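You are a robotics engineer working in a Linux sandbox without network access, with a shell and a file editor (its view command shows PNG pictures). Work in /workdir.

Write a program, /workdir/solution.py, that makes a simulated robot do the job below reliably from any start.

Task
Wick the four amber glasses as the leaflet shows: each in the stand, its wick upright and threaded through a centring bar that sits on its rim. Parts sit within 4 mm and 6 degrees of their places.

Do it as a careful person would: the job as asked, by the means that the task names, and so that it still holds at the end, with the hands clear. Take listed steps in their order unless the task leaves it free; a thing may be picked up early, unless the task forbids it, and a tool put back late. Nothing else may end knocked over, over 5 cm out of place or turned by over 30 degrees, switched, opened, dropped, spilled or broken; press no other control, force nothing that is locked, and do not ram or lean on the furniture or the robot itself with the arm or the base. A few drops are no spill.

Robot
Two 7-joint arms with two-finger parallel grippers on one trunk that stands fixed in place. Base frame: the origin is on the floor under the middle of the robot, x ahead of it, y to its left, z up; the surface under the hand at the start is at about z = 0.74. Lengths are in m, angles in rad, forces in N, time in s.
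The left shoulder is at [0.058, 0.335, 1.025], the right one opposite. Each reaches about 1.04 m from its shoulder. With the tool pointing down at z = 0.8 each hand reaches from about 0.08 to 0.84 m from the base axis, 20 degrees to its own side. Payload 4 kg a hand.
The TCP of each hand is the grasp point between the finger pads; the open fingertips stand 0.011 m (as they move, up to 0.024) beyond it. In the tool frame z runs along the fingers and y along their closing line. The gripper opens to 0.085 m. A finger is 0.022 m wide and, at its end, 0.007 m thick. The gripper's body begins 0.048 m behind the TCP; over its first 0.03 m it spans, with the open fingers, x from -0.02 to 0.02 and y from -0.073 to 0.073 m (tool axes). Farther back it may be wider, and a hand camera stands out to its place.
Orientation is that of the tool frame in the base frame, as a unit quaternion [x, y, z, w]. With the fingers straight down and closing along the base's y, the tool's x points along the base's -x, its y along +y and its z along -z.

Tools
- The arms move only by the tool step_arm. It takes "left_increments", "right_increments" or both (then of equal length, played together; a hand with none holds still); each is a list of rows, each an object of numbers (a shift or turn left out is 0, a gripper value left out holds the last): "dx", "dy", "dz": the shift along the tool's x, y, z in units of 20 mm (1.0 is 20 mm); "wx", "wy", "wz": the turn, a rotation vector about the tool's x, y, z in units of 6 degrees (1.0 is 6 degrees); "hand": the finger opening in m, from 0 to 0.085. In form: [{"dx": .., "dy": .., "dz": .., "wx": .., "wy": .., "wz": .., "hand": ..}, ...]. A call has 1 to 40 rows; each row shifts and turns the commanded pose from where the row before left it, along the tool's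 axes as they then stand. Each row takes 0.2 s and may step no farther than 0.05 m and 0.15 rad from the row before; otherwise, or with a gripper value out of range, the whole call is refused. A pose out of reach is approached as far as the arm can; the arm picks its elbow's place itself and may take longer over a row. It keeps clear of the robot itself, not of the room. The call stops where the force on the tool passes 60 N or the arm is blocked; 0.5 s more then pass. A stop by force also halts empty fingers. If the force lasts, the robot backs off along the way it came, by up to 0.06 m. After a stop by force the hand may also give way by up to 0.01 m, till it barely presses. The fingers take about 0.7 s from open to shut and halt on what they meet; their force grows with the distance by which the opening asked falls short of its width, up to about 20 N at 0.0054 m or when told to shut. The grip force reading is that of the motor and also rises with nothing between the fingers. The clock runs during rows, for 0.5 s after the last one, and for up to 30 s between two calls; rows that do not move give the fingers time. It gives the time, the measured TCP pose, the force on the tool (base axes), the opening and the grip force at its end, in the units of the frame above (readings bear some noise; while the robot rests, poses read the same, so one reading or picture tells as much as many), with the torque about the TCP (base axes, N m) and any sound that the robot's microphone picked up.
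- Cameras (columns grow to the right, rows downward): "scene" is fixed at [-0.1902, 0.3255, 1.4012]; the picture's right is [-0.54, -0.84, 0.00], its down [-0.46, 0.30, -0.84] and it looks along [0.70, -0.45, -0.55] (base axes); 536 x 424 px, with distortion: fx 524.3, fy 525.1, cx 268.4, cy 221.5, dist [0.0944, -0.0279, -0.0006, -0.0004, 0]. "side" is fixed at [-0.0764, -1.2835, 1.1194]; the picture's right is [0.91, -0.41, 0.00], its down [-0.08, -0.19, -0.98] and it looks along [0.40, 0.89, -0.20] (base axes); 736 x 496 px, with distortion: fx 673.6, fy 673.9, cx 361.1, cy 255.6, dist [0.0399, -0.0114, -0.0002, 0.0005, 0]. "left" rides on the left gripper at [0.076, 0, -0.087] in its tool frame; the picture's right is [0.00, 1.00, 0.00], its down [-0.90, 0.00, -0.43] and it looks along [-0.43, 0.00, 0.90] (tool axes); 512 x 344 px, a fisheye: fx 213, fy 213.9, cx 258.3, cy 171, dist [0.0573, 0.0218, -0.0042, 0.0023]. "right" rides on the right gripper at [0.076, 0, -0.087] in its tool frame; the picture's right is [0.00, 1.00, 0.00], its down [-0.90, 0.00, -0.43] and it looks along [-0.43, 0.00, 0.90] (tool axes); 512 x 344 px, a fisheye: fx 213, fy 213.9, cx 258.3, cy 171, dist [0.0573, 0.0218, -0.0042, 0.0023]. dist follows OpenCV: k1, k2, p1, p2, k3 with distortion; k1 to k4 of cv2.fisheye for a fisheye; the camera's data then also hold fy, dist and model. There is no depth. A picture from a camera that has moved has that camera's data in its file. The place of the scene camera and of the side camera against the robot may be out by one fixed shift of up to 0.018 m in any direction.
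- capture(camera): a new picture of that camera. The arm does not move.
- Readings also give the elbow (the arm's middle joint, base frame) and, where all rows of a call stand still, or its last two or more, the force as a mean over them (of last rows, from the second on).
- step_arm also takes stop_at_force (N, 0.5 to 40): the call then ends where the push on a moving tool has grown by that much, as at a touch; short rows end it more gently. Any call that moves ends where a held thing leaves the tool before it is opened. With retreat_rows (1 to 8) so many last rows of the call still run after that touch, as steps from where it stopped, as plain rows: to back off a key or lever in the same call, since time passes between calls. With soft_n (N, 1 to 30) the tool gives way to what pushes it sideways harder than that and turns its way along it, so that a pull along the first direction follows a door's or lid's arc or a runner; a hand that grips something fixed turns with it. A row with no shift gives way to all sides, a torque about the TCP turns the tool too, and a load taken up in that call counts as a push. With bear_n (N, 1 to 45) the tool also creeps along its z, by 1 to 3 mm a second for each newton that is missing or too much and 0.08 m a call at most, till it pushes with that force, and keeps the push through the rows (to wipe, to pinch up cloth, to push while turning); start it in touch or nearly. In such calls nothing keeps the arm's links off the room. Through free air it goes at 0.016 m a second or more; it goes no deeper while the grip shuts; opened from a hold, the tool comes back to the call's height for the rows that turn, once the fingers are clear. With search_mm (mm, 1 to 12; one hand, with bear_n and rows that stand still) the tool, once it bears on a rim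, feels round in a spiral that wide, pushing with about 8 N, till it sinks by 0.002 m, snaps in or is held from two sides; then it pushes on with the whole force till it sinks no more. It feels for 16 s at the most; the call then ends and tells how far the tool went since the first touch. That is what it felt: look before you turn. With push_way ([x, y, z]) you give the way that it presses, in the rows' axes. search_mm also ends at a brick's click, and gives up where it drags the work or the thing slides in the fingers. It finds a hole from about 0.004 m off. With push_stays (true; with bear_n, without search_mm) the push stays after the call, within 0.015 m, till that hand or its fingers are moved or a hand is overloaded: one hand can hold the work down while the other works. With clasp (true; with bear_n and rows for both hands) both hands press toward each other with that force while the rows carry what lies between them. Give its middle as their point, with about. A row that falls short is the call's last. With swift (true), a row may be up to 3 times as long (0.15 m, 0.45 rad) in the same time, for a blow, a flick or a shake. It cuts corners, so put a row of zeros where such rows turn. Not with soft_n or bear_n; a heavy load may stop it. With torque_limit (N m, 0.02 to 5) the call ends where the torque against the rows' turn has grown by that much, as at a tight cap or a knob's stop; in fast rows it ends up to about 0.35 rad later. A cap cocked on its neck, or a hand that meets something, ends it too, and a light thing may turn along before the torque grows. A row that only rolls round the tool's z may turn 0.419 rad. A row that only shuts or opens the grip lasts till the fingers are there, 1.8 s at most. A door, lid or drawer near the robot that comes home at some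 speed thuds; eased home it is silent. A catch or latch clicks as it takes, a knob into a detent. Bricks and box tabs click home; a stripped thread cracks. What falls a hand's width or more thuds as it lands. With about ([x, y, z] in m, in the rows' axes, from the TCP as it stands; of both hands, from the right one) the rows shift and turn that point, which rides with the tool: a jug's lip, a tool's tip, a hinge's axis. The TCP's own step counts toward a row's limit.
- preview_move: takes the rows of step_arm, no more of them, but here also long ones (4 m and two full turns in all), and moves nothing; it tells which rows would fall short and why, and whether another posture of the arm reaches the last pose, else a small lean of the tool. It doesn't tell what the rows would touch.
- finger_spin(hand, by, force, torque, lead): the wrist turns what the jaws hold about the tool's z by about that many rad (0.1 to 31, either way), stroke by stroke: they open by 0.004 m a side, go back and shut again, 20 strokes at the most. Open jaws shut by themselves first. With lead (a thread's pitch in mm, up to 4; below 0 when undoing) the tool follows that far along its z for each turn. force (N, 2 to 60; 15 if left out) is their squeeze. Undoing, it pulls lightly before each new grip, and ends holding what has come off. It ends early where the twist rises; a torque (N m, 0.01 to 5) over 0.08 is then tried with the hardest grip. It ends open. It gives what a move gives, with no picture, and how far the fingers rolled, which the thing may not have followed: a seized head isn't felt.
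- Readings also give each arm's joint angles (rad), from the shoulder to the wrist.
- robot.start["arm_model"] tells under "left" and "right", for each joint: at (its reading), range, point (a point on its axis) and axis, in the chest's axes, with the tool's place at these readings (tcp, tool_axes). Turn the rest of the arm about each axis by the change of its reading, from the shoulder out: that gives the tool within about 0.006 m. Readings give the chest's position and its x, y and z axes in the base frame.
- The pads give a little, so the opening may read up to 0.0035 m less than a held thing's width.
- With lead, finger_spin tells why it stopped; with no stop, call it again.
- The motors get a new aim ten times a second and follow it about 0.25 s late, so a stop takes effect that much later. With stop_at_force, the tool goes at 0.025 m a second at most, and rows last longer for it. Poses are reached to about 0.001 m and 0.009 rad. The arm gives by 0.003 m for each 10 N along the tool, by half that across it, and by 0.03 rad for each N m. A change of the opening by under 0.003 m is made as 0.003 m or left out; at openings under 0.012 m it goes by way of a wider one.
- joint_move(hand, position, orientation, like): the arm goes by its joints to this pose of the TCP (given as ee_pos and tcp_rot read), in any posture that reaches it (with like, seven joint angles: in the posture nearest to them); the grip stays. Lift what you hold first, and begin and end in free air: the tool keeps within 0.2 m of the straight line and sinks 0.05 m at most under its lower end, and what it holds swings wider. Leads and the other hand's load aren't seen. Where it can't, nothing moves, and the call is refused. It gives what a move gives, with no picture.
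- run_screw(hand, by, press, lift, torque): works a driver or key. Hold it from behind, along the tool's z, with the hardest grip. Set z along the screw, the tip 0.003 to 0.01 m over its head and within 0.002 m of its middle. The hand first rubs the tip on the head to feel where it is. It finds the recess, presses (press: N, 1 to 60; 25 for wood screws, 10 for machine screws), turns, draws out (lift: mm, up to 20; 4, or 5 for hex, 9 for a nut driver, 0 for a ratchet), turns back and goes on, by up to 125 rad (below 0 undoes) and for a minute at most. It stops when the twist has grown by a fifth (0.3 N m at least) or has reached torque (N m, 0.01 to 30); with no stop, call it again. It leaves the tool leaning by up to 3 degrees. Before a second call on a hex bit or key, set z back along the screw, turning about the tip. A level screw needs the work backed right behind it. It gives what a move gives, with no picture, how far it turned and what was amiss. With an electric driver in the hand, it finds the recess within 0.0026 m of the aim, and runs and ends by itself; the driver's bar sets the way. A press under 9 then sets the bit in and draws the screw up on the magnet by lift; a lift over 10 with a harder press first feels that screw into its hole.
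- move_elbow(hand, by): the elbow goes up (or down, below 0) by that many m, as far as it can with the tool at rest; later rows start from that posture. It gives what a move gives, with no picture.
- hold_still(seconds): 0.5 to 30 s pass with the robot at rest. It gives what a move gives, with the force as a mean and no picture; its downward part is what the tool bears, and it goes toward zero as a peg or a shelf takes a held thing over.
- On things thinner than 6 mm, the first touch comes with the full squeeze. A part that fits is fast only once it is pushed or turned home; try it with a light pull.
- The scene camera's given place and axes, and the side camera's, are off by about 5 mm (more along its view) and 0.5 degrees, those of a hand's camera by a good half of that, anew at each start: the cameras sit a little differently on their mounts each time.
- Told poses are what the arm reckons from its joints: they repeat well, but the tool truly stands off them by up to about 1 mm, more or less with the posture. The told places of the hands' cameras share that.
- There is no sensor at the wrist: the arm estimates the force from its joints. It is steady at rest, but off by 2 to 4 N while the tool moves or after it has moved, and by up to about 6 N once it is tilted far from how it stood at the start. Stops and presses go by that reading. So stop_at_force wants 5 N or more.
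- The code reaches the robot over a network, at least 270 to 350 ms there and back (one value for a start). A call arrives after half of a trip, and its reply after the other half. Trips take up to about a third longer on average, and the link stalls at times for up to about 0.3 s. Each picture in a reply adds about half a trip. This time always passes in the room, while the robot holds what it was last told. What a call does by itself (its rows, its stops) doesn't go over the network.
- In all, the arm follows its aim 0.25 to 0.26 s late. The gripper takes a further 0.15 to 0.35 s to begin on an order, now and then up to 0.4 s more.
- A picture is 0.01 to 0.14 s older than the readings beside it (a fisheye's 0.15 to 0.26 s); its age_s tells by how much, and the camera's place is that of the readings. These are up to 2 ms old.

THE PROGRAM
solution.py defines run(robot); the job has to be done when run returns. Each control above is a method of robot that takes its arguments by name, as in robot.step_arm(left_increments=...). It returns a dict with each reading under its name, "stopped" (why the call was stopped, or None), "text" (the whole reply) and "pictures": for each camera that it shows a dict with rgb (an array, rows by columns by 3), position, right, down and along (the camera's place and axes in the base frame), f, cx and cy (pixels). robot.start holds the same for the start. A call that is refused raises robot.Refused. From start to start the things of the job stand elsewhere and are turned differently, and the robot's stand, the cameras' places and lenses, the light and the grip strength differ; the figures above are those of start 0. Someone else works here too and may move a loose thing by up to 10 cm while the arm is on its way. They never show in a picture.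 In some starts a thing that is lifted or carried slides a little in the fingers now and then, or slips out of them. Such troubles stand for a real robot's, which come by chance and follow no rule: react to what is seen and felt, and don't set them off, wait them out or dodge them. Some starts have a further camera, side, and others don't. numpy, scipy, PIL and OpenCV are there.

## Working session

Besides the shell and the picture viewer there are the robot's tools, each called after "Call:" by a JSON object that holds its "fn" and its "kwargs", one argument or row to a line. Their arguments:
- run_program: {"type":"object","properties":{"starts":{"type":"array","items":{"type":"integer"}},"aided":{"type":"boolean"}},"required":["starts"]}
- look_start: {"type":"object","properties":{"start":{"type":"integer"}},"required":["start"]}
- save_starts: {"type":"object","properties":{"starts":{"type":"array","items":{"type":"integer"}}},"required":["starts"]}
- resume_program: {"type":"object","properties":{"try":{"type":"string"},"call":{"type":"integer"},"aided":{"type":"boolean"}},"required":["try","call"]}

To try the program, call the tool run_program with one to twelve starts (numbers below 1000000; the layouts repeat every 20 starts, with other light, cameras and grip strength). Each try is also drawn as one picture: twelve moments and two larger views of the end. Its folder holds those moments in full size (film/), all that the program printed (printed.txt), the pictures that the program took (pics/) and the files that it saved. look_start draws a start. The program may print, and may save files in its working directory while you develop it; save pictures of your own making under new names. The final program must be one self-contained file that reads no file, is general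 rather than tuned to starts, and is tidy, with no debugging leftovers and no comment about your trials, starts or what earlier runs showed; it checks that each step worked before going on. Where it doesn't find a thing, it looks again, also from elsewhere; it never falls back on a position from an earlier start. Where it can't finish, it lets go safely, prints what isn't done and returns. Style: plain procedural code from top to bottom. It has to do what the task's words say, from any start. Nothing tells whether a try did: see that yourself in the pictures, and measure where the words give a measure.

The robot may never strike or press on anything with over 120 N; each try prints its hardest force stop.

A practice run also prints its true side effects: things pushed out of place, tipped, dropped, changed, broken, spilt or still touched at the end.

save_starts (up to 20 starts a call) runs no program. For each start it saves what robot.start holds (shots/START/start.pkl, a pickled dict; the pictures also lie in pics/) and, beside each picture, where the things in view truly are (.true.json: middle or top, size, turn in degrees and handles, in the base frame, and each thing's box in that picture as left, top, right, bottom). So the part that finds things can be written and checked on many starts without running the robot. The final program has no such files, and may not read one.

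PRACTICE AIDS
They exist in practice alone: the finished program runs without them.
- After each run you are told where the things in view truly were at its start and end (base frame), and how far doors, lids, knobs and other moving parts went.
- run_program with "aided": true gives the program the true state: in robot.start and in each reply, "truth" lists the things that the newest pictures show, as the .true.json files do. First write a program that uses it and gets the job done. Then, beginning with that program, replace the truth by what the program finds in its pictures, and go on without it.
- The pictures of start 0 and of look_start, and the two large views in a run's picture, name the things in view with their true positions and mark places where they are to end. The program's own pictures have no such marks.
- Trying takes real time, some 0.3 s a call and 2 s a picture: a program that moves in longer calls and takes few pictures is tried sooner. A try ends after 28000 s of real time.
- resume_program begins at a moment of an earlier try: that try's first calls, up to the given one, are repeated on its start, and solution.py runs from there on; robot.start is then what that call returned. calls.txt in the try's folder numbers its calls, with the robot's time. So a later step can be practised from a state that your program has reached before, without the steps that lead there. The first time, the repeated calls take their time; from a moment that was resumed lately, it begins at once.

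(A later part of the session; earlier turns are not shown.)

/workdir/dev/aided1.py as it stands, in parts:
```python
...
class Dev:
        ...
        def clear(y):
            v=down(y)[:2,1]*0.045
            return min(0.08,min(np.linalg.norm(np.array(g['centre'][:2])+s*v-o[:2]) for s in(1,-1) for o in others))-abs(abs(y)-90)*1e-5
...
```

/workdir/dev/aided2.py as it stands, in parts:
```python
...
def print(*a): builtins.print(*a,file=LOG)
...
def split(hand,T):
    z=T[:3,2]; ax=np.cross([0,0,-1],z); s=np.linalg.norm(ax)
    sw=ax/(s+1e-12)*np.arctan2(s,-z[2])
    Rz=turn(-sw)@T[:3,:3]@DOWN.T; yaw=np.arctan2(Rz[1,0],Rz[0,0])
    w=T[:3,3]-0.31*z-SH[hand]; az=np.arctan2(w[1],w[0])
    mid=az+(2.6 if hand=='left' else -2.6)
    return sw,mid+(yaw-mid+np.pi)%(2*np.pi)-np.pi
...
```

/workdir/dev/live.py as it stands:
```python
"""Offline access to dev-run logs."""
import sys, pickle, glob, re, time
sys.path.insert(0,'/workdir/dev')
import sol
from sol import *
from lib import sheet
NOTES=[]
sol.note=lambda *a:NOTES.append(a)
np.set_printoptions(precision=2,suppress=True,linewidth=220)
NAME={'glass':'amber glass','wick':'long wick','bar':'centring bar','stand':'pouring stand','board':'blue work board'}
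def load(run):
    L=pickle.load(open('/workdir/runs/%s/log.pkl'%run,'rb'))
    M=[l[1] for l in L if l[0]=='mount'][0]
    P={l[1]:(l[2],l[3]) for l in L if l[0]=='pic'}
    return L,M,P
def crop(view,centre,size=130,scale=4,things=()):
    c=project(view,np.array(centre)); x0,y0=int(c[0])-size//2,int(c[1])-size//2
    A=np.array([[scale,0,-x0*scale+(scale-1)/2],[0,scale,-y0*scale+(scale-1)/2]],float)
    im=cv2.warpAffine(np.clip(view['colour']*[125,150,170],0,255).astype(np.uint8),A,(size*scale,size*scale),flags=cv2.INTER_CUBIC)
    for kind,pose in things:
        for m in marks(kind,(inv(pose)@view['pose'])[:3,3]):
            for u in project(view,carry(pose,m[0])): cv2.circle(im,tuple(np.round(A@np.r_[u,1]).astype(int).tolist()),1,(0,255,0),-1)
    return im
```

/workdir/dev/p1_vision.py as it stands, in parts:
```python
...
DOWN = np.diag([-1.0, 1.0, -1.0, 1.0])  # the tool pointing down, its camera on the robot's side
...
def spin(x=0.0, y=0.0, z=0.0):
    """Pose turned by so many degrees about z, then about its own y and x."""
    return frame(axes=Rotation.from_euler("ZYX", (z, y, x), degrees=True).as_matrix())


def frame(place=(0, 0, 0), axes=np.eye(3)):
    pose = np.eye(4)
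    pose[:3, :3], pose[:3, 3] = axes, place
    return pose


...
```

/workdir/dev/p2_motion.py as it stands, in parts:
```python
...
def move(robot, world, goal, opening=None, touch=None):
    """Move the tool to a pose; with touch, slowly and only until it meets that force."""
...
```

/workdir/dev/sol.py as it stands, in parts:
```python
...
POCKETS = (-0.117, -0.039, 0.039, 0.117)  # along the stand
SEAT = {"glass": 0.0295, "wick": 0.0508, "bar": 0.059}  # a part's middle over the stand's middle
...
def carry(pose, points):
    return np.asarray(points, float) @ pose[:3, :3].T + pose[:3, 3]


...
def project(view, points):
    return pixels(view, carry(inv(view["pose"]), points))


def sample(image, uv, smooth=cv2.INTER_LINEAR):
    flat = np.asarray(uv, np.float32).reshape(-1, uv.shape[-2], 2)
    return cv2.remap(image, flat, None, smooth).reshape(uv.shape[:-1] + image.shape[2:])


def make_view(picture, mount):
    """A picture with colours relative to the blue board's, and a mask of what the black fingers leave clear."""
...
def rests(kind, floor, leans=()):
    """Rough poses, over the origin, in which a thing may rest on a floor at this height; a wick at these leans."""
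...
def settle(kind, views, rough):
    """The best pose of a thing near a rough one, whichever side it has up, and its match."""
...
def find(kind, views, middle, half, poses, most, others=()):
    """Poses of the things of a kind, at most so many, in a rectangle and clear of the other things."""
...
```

```bash
cd /workdir; grep -v 'settle\|  find\|      pic' runs/011_start118/dev_log.txt | awk '/FILL bar 1 bar \(0.5936/{p=1} p' | head -60 | cut -c1-210; echo; grep -h '^   m' runs/011_start10[01]/dev_log.txt | sed 's/.* q \[//; s/\].*//' | python -c "
import sys,numpy as np
Q=np.array([[float(x) for x in l.split()] for l in sys.stdin]); print(Q.min(0),Q.max(0),Q.mean(0).round(2))"
```

```text
FILL bar 1 bar (0.5936 -0.4326 0.7440 t5 h104) cpu 97
   m454 13 (0.5543 -0.4255 0.8134 yaw-165 lean30) err [ 0.  -0.1  0.1] w 0.0853 F [-0.3, 1.0, -1.3] q [ 0.1  0.6  0.4  2.2  0.9 -0.3 -0.5] t1017 
   m456 14 (0.5546 -0.4255 0.8136 yaw-76 lean30) err [ 0.3 -0.1  0.3] w 0.0853 F [-0.8, 2.4, -2.2] q [ 0.3  0.7  0.8  2.2  1.2 -0.5  0.7] t1021 
  CLOSE bar 0.74 0.59 (0.5913 -0.4328 0.7472 t178 h103)
  PLAN 24.45 (0.5827 -0.4351 0.7629 yaw-167 lean40) 0.064
   m458 16 (0.5830 -0.4353 0.7869 yaw-167 lean40) err [ 0.3 -0.2 -0. ] w 0.0785 F [-0.8, 1.8, -2.6] q [-0.2  0.8  0.4  2.1  1.1 -0.7 -0.6] t1027 
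   m459 7 (0.5822 -0.4349 0.7630 yaw-168 lean40) err [-0.5  0.2  0.1] w 0.0785 F [-0.5, 0.3, -1.5] q [-0.2  0.8  0.4  2.1  1.  -0.8 -0.5] t1029 
   m460 3 (0.5821 -0.4348 0.7633 yaw-168 lean40) err  w 0.064 F [-0.6, 0.3, -1.3] q [-0.2  0.8  0.3  2.1  1.  -0.8 -0.5] t1031 
   m461 8 (0.5818 -0.4353 0.9068 yaw-168 lean40) err [-0.3 -0.5 -0.5] w 0.064 F [-1.0, 1.2, -2.4] q [-0.2  0.5  0.3  2.1  1.6 -0.6 -1.1] t1035 
   m462 29 (0.3369 -0.0020 0.9075 yaw-151 lean35) err [1.5 1.  0.2] w 0.064 F [2.1, 1.4, -0.4] q [ 1.2  1.   0.9  1.2  2.5 -1.9 -2.9] t1041 
   m463 3 (0.3356 -0.0029 0.9075 yaw-150 lean35) err [0.2 0.1 0. ] w 0.064 F [1.0, 1.3, -0.3] q [ 1.2  1.   0.9  1.2  2.5 -1.9 -2.9] t1043 
   m464 36 (0.3354 -0.0034 0.7731 yaw-151 lean35) err [-0.  -0.4  5.4] w 0.064 F [1.6, 1.4, 0.9] q [ 1.2  1.2  0.9  1.3  2.4 -1.7 -2.8] t1051 {'stopped': 'stopped in row 36 (right hand): the force on the tool c
  DOWN [-0.  -0.4  1.4] (0.3245 -0.0105 0.7596 t105 h-60)
   m465 3 (0.3353 -0.0033 0.7731 yaw-151 lean35) err  w 0.0747 F [1.3, 1.5, 0.4] q [ 1.2  1.2  0.9  1.3  2.4 -1.7 -2.8] t1053 
FILL bar 1 bar (0.3245 -0.0105 0.7596 t105 h-60) cpu 100
   m466 4 (0.3350 -0.0038 0.8054 yaw-151 lean35) err [-0.3 -0.5  0.3] w 0.0747 F [1.2, 1.6, -1.2] q [ 1.2  1.1  0.9  1.3  2.4 -1.7 -2.9] t1056 
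   m467 18 (0.3251 -0.0098 0.8399 yaw-60 lean0) err [0.6 0.7 0.3] w 0.0848 F [1.1, 2.4, -1.0] q [ 1.4  0.6  0.7  1.9  2.6 -0.8 -1.4] t1060 
   m469 14 (0.3238 -0.0104 0.8391 yaw-150 lean0) err [-0.7  0.1 -0.5] w 0.0848 F [0.3, 3.0, 0.3] q [ 1.6  0.8  1.1  1.9  2.3 -1.  -2.7] t1065 
  CLOSE bar 0.61 0.52 (0.3254 -0.0090 0.7575 t90 h-58)
  PLAN 4.32 (0.3173 -0.0141 0.7709 yaw32 lean30) 0.064
   m471 29 (0.3171 -0.0141 0.7951 yaw31 lean30) err [-0.2  0.   0.2] w 0.078 F [-1.1, 1.0, -0.7] q [ 1.2  0.6  0.1  2.5  2.7  0.4 -0. ] t1073 
   m472 7 (0.3174 -0.0148 0.7716 yaw32 lean30) err [ 0.1 -0.7  0.7] w 0.078 F [-0.5, 2.3, -1.1] q [ 1.1  0.7  0.1  2.5  2.7  0.5 -0.1] t1075 
   m473 3 (0.3174 -0.0148 0.7714 yaw32 lean30) err  w 0.064 F [-0.6, 2.3, -0.9] q [ 1.1  0.7  0.1  2.5  2.7  0.5 -0.1] t1078 
   m474 7 (0.3172 -0.0150 0.8999 yaw32 lean30) err [-0.2 -0.2  0.5] w 0.064 F [-1.3, 2.3, -1.9] q [ 1.8  0.3  1.   2.4  2.4 -0.1  0.3] t1080 
   m475 24 (0.4668 -0.2233 0.8985 yaw-90 lean60) err [-0.1 -0.4 -0.9] w 0.064 F [0.2, 2.9, -0.1] q [-0.7  0.8 -0.5  1.9  2.4 -1.  -0.7] t1087 
      stand 0.48 (0.4680 -0.1723 0.7620 t0 h90)
  HELD bar 0.43 slid [-0.7 -0.4  0.1] [ 0.2  0.  -0.3] (0.4669 -0.2096 0.8881 t0 h-179) 0.43 0.39 0.08 0.09 0.09 0.37 0.09 0.09
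   m477 3 (0.4691 -0.2243 0.8747 yaw-89 lean60) err [-0.1  0.9 -0. ] w 0.064 F [-0.2, 2.1, -0.8] q [-0.7  0.9 -0.5  1.9  2.4 -1.  -0.7] t1089 
   m478 12 (0.4682 -0.2253 0.8353 yaw-90 lean60) err [ 0.1 -0.3  7.8] w 0.064 F [-0.5, 3.0, -0.1] q [-0.7  1.  -0.5  1.9  2.4 -0.9 -0.6] t1092 {'stopped': 'stopped in row 12 (right hand): the force on the tool 
  DOWN [ 0.1 -0.3  3.8] (0.4683 -0.2116 0.8248 t0 h-180)
   m479 3 (0.4681 -0.2253 0.8353 yaw-90 lean60) err  w 0.0752 F [-0.4, 3.1, -1.0] q [-0.7  1.  -0.5  1.9  2.4 -0.9 -0.6] t1094 
   m480 4 (0.4683 -0.2258 0.8670 yaw-90 lean60) err [ 0.2 -0.5 -0.3] w 0.0752 F [0.0, 1.2, -0.6] q [-0.7  0.9 -0.5  1.9  2.4 -1.  -0.7] t1096 
   m481 11 (0.4688 -0.2110 0.9010 yaw-90 lean0) err [ 0.5  0.3 -0. ] w 0.0853 F [-0.2, 2.5, 0.1] q [ 0.4  0.4  0.2  1.8  3.1 -0.9 -1.8] t1099 
   m483 14 (0.4683 -0.2116 0.9015 yaw-180 lean0) err [ 0.  -0.3  0.5] w 0.0853 F [0.8, 1.3, -0.9] q [ 1.   0.6  1.1  1.8  2.5 -1.1 -2.8] t1104 
      stand 0.31 (0.4676 -0.1709 0.7620 t0 h90)
  INSPECT glass 1 0.52 (0.4692 -0.2090 0.7931 t1 h-180) off [-1.4 -1.   1.6] t1.0 h-0.0 ok
  INSPECT wick 1 0.42 (0.4685 -0.2106 0.8125 t2 h-180) off [-0.7  0.6 -0.3] t1.6 h0.0 ok
  INSPECT bar 1 0.58 (0.4688 -0.2115 0.8225 t0 h-179) off [-0.9  1.6  1.5] t0.4 h0.5 ok
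   m485 5 (0.4676 -0.2877 0.9003 yaw-180 lean0) err [-0.8  0.2 -0.7] w 0.0853 F [0.9, 2.5, -1.8] q [ 0.8  0.6  1.1  1.9  2.5 -1.1 -2.6] t1107 
   m487 14 (0.4692 -0.2873 0.9016 yaw-90 lean0) err [0.8 0.6 0.6] w 0.0853 F [-0.7, 1.5, -0.5] q [ 0.6  0.5  0.7  1.9  2.8 -0.9 -1.3] t1111 
      stand 0.29 (0.4667 -0.1704 0.7620 t0 h91)
TROUBLE the stand is not where it was seen
   m489 3 (0.4691 -0.2873 0.9015 yaw-90 lean0) err  w 0.0853 F [-0.8, 1.5, -0.6] q [ 0.6  0.5  0.7  1.9  2.8 -0.9 -1.3] t1114 
   m490 4 (0.4688 -0.2879 0.9303 yaw-90 lean0) err [-0.3 -0.6  0.3] w 0.0853 F [-0.2, 2.1, -1.0] q [ 0.6  0.4  0.7  1.8  2.8 -1.  -1.3] t1115 
   m491 10 (0.5010 -0.4897 0.9805 yaw-90 lean0) err [1.  0.3 0.5] w 0.0853 F [0.3, 2.0, -0.7] q [ 0.1  0.5  0.7  1.5  2.8 -1.2 -0.9] t1118 
   m493 9 (0.3802 -0.3458 0.9801 yaw-90 lean0) err [0.2 0.2 0.1] w 0.0853 F [0.1, 1.5, -0.7] q [ 0.6  0.1  0.7  2.   3.  -1.1 -1.4] t1122 
   m495 9 (0.5011 -0.2021 0.9806 yaw-90 lean0) err [ 1.1 -0.1  0.6] w 0.0853 F [0.8, 1.4, -1.0] q [ 0.7  0.5  0.6  1.6  2.9 -1.2 -1.6] t1125 
   m497 9 (0.3787 -0.0584 0.9808 yaw-90 lean0) err [-1.3 -0.4  0.8] w 0.0853 F [1.2, 2.6, -0.4] q [ 1.1  0.4  0.6  1.7  2.9 -1.2 -2.1] t1128 
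   m499 9 (0.4555 0.0429 0.9718 yaw-90 lean15) err [ 0.5 -0.3 -0. ] w 0.0853 F [0.3, 1.9, -1.0] q [ 1.1  0.5  0.6  1.6  2.8 -0.9 -2. ] t1131 
   m501 9 (0.3487 0.1764 0.9718 yaw-90 lean15) err [-0.5  0.4 -0. ] w 0.0853 F [-0.8, 3.0, -1.8] q [ 1.4  0.6  0.5  1.4  2.8 -1.  -2.3] t1135 
   m503 22 (0.4687 -0.2858 0.9028 yaw-90 lean0) err [ 0.5 -0.3 -0.9] w 0.0853 F [-0.1, 1.9, 0.2] q [ 0.5  0.4  0.6  1.9  2.8 -0.9 -1.3] t1141 
   m505 14 (0.4687 -0.2857 0.9041 yaw-180 lean0) err [ 0.5 -0.2  0.4] w 0.0853 F [-0.4, 2.5, -0.6] q [ 0.8  0.6  1.   1.9  2.6 -1.  -2.7] t1146 
      stand 0.25 (0.4672 -0.1697 0.7647 t0 h90)
TROUBLE the stand is not where it was seen
   m507 3 (0.4688 -0.2858 0.9043 yaw-180 lean0) err  w 0.0853 F [-0.5, 2.5, -0.6] q [ 0.8  0.6  1.   1.9  2.6 -1.  -2.7] t1148 
   m508 3 (0.4690 -0.2855 0.9300 yaw-180 lean0) err [0.2 0.3 0. ] w 0.0853 F [0.2, 2.0, -0.8] q [ 0.9  0.6  1.1  1.8  2.6 -1.1 -2.7] t1149 
   m509 13 (0.3794 -0.5501 0.9800 yaw-180 lean0) err [-0.6 -0.1  0. ] w 0.0853 F [-0.5, 2.6, 0.5] q [ 0.2  0.4  1.2  1.8  2.7 -1.2 -2.1] t1153 
   m511 9 (0.5006 -0.4067 0.9795 yaw-180 lean0) err [ 0.6 -0.7 -0.5] w 0.0853 F [0.3, 1.0, -0.9] q [ 0.5  0.6  1.1  1.6  2.6 -1.3 -2.5] t1156 
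   m513 9 (0.3803 -0.2610 0.9797 yaw-180 lean0) err [ 0.3  1.  -0.3] w 0.0853 F [0.5, 1.4, 0.2] q [ 1.4  0.6  1.7  2.   2.6 -1.3 -2.6] t1159 
   m515 9 (0.5006 -0.1175 0.9799 yaw-180 lean0) err [ 0.6  0.5 -0.1] w 0.0853 F [0.2, 1.7, -1.3] q [ 1.2  0.8  1.4  1.5  2.3 -1.5 -2.9] t1162 

[-1.4  0.1 -1.7  0.7  0.   0.4 -1.9] [0.8 1.2 0.1 2.1 1.1 1.6 2.1] [-0.16  0.73 -0.9   1.6   0.6   1.14  0.19]
```

```bash
cd /workdir; cat dev/p1_vision.py dev/p2_motion.py | grep -v '#DBG' > solution.py; cat >> solution.py <<'EOF'

def run(robot):
    world = {"readings": robot.start, "mount": np.eye(4), "calibrated": False, "things": [], "held": None}
    park = frame((0.52, 0.33, 1.4)) @ spin(y=55, z=180) @ DOWN
    robot.joint_move(hand="left", position=park[:3, 3].tolist(), like=[0, 0, 0, 1.1, 0, 1.1, 0],
                     orientation=Rotation.from_matrix(park[:3, :3]).as_quat().tolist())
    def jm(p, like, o=[1,0,0,0]):
        try:
            r = robot.joint_move(hand="right", position=p, orientation=o, like=like); world["readings"] = r
            print(p, r["right_ee_pos"], r["right_joint angles"], r["stopped"], r["clock"])
        except robot.Refused as e: print("refused", p, str(e)[:300])
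    N = [-0.2, 0.35, 0, 1.6, 0, 1.2, 0.2]
    jm([0.47, -0.42, 1.02], N)
    F = [0.3, 0.5, 1.1, 1.6, 2.6, -1.3, -2.5]
    jm([0.47, -0.42, 1.08], F)
    jm([0.47, -0.42, 1.08], N)
    jm([0.42, -0.30, 1.08], F)
    jm([0.47, -0.42, 1.08], N)
    # lean through the wrist's straight pose and round again
    for T in (frame((.58,-.43,1.05))@spin(y=-50,z=0)@spin(z=-165)@DOWN, frame((.34,0,1.05))@spin(y=35,z=30)@spin(z=-180)@DOWN, frame((.45,-.3,1.08))@spin(z=-90)@DOWN):
        try: move(robot, world, T)
        except RuntimeError as e: print(e)
        print(world["readings"]["right_joint angles"])
    jm([0.47, -0.42, 1.08], N)
EOF
```

```text
(no output)
```

Call:
{"fn": "run_program", "kwargs": {
  "starts": [120],
  "aided": true
}}

```text
start 120: the program ran to its end; ended at 65 s after 10 calls; force stops 0; side effects: none; picture: runs/012_start120/film.png
truly, at the start (base frame, m): amber glass middle [0.473, 0.194, 0.777], turned -1.0 degrees; long wick middle [0.503, -0.385, 0.792], turned -90.0 degrees; centring bar middle [0.277, -0.189, 0.756], turned 134.0 degrees; amber glass middle [0.389, 0.103, 0.777], turned 70.0 degrees; long wick middle [0.503, -0.46, 0.792], turned -90.0 degrees; centring bar middle [0.418, -0.516, 0.756], turned -170.0 degrees; amber glass middle [0.329, -0.009, 0.777], turned 125.0 degrees; long wick middle [0.433, -0.385, 0.792], turned -90.0 degrees; centring bar middle [0.288, -0.247, 0.756], turned 13.0 degrees; amber glass middle [0.329, -0.107, 0.777], turned 54.0 degrees; long wick middle [0.433, -0.46, 0.792], turned -90.0 degrees; centring bar middle [0.342, -0.534, 0.756], turned -56.0 degrees; pouring stand middle [0.468, -0.17, 0.763], turned -90.0 degrees; blue work board middle [0.403, -0.17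, 0.744], turned -90.0 degrees; candle batch leaflet middle [0.727, -0.193, 0.873], turned -87.0 degrees
truly, at the end (base frame, m): amber glass middle [0.473, 0.194, 0.777], turned -1.0 degrees; long wick middle [0.503, -0.385, 0.792], turned -90.0 degrees; centring bar middle [0.277, -0.189, 0.756], turned 134.0 degrees; amber glass middle [0.389, 0.103, 0.777], turned 70.0 degrees; long wick middle [0.503, -0.46, 0.792], turned -90.0 degrees; centring bar middle [0.418, -0.516, 0.756], turned -170.0 degrees; amber glass middle [0.329, -0.009, 0.777], turned 125.0 degrees; long wick middle [0.433, -0.385, 0.792], turned -90.0 degrees; centring bar middle [0.288, -0.247, 0.756], turned 13.0 degrees; amber glass middle [0.329, -0.107, 0.777], turned 54.0 degrees; long wick middle [0.433, -0.46, 0.792], turned -90.0 degrees; centring bar middle [0.342, -0.534, 0.756], turned -56.0 degrees; pouring stand middle [0.468, -0.17, 0.763], turned -90.0 degrees; candle batch leaflet middle [0.727, -0.193, 0.873], turned -87.0 degrees; blue work board middle [0.403, -0.17, 0.744], turned -90.0 degrees
[0.47, -0.42, 1.02] [0.4697, -0.42, 1.0203] [-0.257, 0.291, -0.045, 1.597, 0.01, 1.251, 0.206] None 15.9
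[0.47, -0.42, 1.08] [0.4697, -0.4196, 1.0798] [0.625, 0.456, 1.321, 1.478, 2.697, -1.541, -2.459] None 28.6
refused [0.47, -0.42, 1.08] it found no way there; nothing moved
[0.42, -0.3, 1.08] [0.4198, -0.2996, 1.08] [1.201, 0.501, 1.726, 1.649, 2.646, -1.573, -2.601] None 31.5
[0.47, -0.42, 1.08] [0.4699, -0.4202, 1.0805] [-0.204, 0.262, 0.021, 1.442, -0.007, 1.44, 0.227] None 44.7
[-0.88, 0.168, -0.606, 2.098, -1.173, 0.161, 1.686]
[0.672, 0.759, -0.223, 0.904, -0.047, 2.054, -0.367]
[-0.199, 0.209, -0.339, 1.531, 0.068, 1.412, 1.421]
[0.47, -0.42, 1.08] [0.4703, -0.4204, 1.0802] [-0.234, 0.262, -0.016, 1.44, 0.002, 1.44, 0.222] None 64.7
```

```bash
cd /workdir/dev; cat >> live.py <<'EOF'
def pose_of(s):
    x,y,z,t,h=[float(a) for a in re.match(r'\(([-.\d]+) ([-.\d]+) ([-.\d]+) t([-\d]+) h([-\d]+)\)',s).groups()]
    return frame((x,y,z))@spin(z=h)
def inspections(run):
    """(pic numbers, pocket) of each inspection"""
    out=[];pics=[]
    for line in open('/workdir/runs/%s/dev_log.txt'%run):
        if line.startswith('      pic'): pics.append(int(line.split()[1]))
        if line.startswith('  INSPECT glass'): out.append((pics[-2:],int(line.split()[2])))
    return out
def truth_things(T,kinds=('glass','wick','bar')):
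    return [dict(kind=k,pose=frame(t['centre'])@spin(z=t['yaw']),tilt=t['tilt'],pocket=None,sits=False) for t in T for k in kinds if t['name']==NAME[k]]
EOF
cat > t_rod.py <<'EOF'
from live import *
def rodcol(V,pose):
    pts=carry(pose,np.linspace((0,0,-.03),(0,0,.041),8)); out=[]
    for v in V:
        c=sample(v['colour'],project(v,pts)); out.append(' '.join('%2.0f/%2.0f'%(100*(a[0]-a[2])/(a[0]+a[2]),10*a.sum()) for a in c))
    return ' | '.join(out)
for run in ('011_start100','011_start101','011_start118'):
    L,M,P=load(run); nt=nf=0
    for pics,pocket in inspections(run):
        V=[make_view(P[n][0],M) for n in pics]; T=P[pics[1]][1]
        S=truth_things(T,['stand'])[0]['pose']@spin(z=180); c=carry(S,(POCKETS[pocket],0,SEAT['wick']))
        near=[t for t in truth_things(T) if norm((t['pose'][:3,3]-c)[:2])<.03]; kinds=[t['kind'] for t in near]
        if 'glass' not in kinds: continue
        if 'wick' in kinds:
            pose,m=settle('wick',V,frame(c))
            if nt<5 or 'bar' in kinds and nt<8: print(run[-3:],pics,kinds,'TRUE %.2f'%m,rodcol(V,pose)); nt+=1
        elif nf<7:
            NOTES.clear(); find('wick',V,c,.02,rests('wick',c[2]-.04275,(0,10,20,30)),1)
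            f=max([n for n in NOTES if n[0]=='find'],key=lambda n:n[3])
            if f[3]>.28: print(run[-3:],pics,kinds,'FALSE %.2f'%f[3],rodcol(V,f[4])); nf+=1
EOF
python t_rod.py
```

```text
100 [56, 58] ['glass'] FALSE 0.45 59/13 59/13 59/13 58/13 58/13 58/13 58/13 57/13 | 32/21 57/15 63/12 45/16 44/14 39/26 37/28 -1/25
100 [74, 76] ['glass'] FALSE 0.42 39/25 38/24 52/14 50/15 55/13 40/23 41/16 47/15 | 48/14 49/14 49/15 51/15 50/15 51/15 54/14 53/14
100 [92, 94] ['glass'] FALSE 0.43 43/22 45/20 56/14 58/16 43/19 52/14 50/17 41/27 | 23/23 22/23 22/23 21/24 21/24 20/24 20/24 20/24
100 [110, 112] ['glass'] FALSE 0.38 53/14 52/14 53/14 53/14 53/14 54/14 55/13 55/13 | 38/31 42/26 53/17 55/14 50/14 36/16 11/23 -0/27
100 [132, 134] ['glass'] FALSE 0.43 59/12 58/12 58/13 58/12 58/12 58/12 57/12 55/12 | 35/21 57/14 62/13 42/16 46/14 39/27 29/23 -1/26
100 [136, 138] ['glass'] FALSE 0.28 59/15 58/15 57/15 61/13 38/27 39/27 21/27 24/23 | 34/22 22/22 25/26 24/28 43/15 58/12 57/13 49/18
100 [140, 142] ['glass'] FALSE 0.40 38/31 45/22 53/16 48/14 42/13 25/20  2/29  0/28 | 52/14 53/14 53/14 54/14 54/14 54/14 54/14 56/13
100 [230, 232] ['glass', 'wick'] TRUE 0.76 25/18 24/22 28/24 26/25 23/24 25/25 23/26 21/30 | 23/19 26/18 34/16 29/18 23/22 24/24 22/25 26/23
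100 [264, 266] ['glass', 'wick'] TRUE 0.79 22/21 24/20 30/20 27/21 20/22 21/24 22/24 21/30 | 25/18 24/22 27/24 25/25 22/26 25/27 25/28 22/31
100 [302, 304] ['glass', 'wick'] TRUE 0.79 26/14 28/19 31/23 27/25 25/27 25/29 23/30 24/29 | 25/18 27/19 37/17 34/19 27/21 28/23 27/24 23/33
100 [320, 322] ['wick', 'glass'] TRUE 0.75 24/15 28/16 36/15 29/17 26/21 27/22 27/23 28/22 | 24/23 28/23 34/22 30/23 25/27 25/31 24/31 23/28
100 [350, 352] ['wick', 'glass'] TRUE 0.73 28/14 29/17 34/20 30/23 26/27 28/28 28/29 23/31 | 24/16 28/16 35/17 29/19 27/21 27/21 26/22 30/21
101 [56, 58] ['glass'] FALSE 0.42 55/12 56/12 56/12 56/12 57/12 58/12 58/12 56/12 | 30/20 48/21 59/13 58/12 41/14 42/22 40/28 -1/25
101 [74, 76] ['glass'] FALSE 0.29 48/15 46/17 60/13 46/20 41/26 40/27 26/26 41/18 | 43/29 39/28 21/22 12/27 31/20 58/13 58/14 37/34
101 [92, 94] ['glass'] FALSE 0.35 24/18 51/13 57/14 34/16 53/14 43/25 34/25  2/23 | 50/13 50/13 50/13 50/13 49/13 49/13 49/13 48/13
101 [110, 112] ['glass'] FALSE 0.46 54/13 55/13 56/12 55/13 54/13 54/13 55/13 55/13 | 45/21 53/16 63/12 46/15 44/13 39/28 42/27  1/22
101 [132, 134] ['glass'] FALSE 0.41 53/13 55/12 56/12 56/12 57/12 59/12 58/12 58/12 | 24/20 48/21 63/12 55/13 42/14 39/24 39/27 -0/24
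101 [136, 138] ['glass'] FALSE 0.44 52/17 62/12 59/14 30/18 48/14 41/27 30/25  0/20 | 56/13 56/13 56/13 57/13 57/13 56/13 57/13 58/13
101 [140, 142] ['glass'] FALSE 0.41 55/13 57/13 58/12 56/13 55/12 51/12 46/14 40/18 | 50/20 57/14 62/12 58/13 39/14 49/17 43/26  8/19
101 [162, 164] ['glass', 'wick'] TRUE 0.76 25/20 27/21 32/22 30/24 26/27 27/30 26/30 22/32 | 22/19 26/20 29/23 26/25 25/24 28/23 28/22 28/23
101 [196, 198] ['glass', 'wick'] TRUE 0.78 26/19 26/22 29/25 27/27 24/29 25/31 25/32 24/32 | 23/18 28/18 31/21 27/23 25/23 28/23 27/22 26/28
101 [230, 232] ['glass', 'wick'] TRUE 0.86 25/20 29/19 37/18 34/19 28/20 28/22 26/25 26/27 | 25/20 27/22 29/25 24/28 24/32 22/34 20/35 18/32
101 [264, 266] ['glass', 'wick'] TRUE 0.76 25/17 31/17 31/21 27/24 25/23 28/23 27/23 32/19 | 28/19 27/20 30/23 28/27 25/27 25/28 25/30 23/30
101 [301, 303] ['glass', 'wick'] TRUE 0.86 23/22 25/24 27/26 23/29 23/32 23/34 20/34 18/32 | 23/21 26/22 32/20 29/22 27/21 29/22 28/22 25/26
118 [56, 58] ['glass'] FALSE 0.35 29/20 51/16 62/13 34/16 38/15 40/26 44/27 38/32 | 53/13 53/13 54/13 55/13 55/13 55/13 53/13 51/13
118 [92, 94] ['glass'] FALSE 0.33 49/16 50/16 52/16 52/16 53/16 54/16 53/16 51/16 | 39/25 43/22 50/15 50/15 49/15 43/19 49/16 43/16
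118 [124, 126] ['glass'] FALSE 0.30 43/15 39/14 34/14 34/14 47/13 57/12 55/13 48/14 | 54/17 41/17 40/18 40/19 46/15 16/25  0/25 -1/27
118 [154, 156] ['glass'] FALSE 0.34 52/13 52/13 53/13 52/13 53/13 53/13 53/13 53/13 | 27/21 48/16 62/13 42/15 32/16 48/16 39/24 -0/21
118 [173, 175] ['wick', 'glass'] TRUE 0.74 24/21 26/23 30/25 29/24 28/24 26/26 25/26 20/27 | 18/20 21/20 32/16 28/19 22/20 24/22 21/23 23/21
118 [191, 193] ['glass', 'wick'] TRUE 0.52 25/14 27/15 35/16 31/19 27/20 28/20 27/20 28/21 | 21/15 22/19 27/22 26/23 21/22 24/23 24/24 21/27
118 [217, 219] ['glass'] FALSE 0.47 46/16 47/15 48/15 48/15 48/15 47/15 45/15 41/15 | 48/16 51/15 52/15 38/15 32/16 15/24  2/30  1/30
118 [225, 227] ['glass', 'wick'] TRUE 0.52 22/17 27/17 40/14 39/15 29/17 27/19 26/21 27/21 | 23/17 24/20 26/22 26/24 24/24 25/25 23/25 20/27
118 [229, 231] ['wick', 'glass'] TRUE 0.64 22/16 24/18 30/19 21/23 21/28 21/30 19/30 18/27 | 18/22 23/20 31/18 27/21 22/23 24/25 25/25 28/21
118 [247, 249] ['glass'] FALSE 0.42 47/15 47/15 47/15 47/15 47/15 47/15 48/15 48/15 | 41/26 43/21 54/15 46/14 31/16 12/25  1/30  1/31
118 [269, 271] ['glass'] FALSE 0.34 62/13 62/13 62/12 62/12 62/12 61/12 60/12 56/13 | 27/19 48/13 55/13 40/15 34/15 41/21 38/26  1/23
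118 [277, 279] ['glass', 'wick'] TRUE 0.68 23/19 25/22 29/23 28/24 26/25 26/27 25/28 23/26 | 22/14 27/14 37/14 30/18 24/21 25/23 28/23 29/22
118 [353, 355] ['wick', 'bar', 'glass'] TRUE 0.43 36/23 35/23 36/22 36/22 32/18 25/22 22/28 20/32 | 18/19 25/18 40/16 35/20 35/15 28/18 22/23 21/25
118 [371, 373] ['glass', 'bar', 'wick'] TRUE 0.31 36/22 36/21 36/21 37/21 35/18 25/21 22/27 23/26 | 24/12 33/11 42/14 36/18 36/12 29/14 27/20 27/19
118 [411, 413] ['glass', 'bar', 'wick'] TRUE 0.38 33/23 34/22 34/21 36/19 34/13 28/17 25/26 25/29 | 23/14 23/15 41/13 39/16 35/15 27/18 29/21 31/21
```

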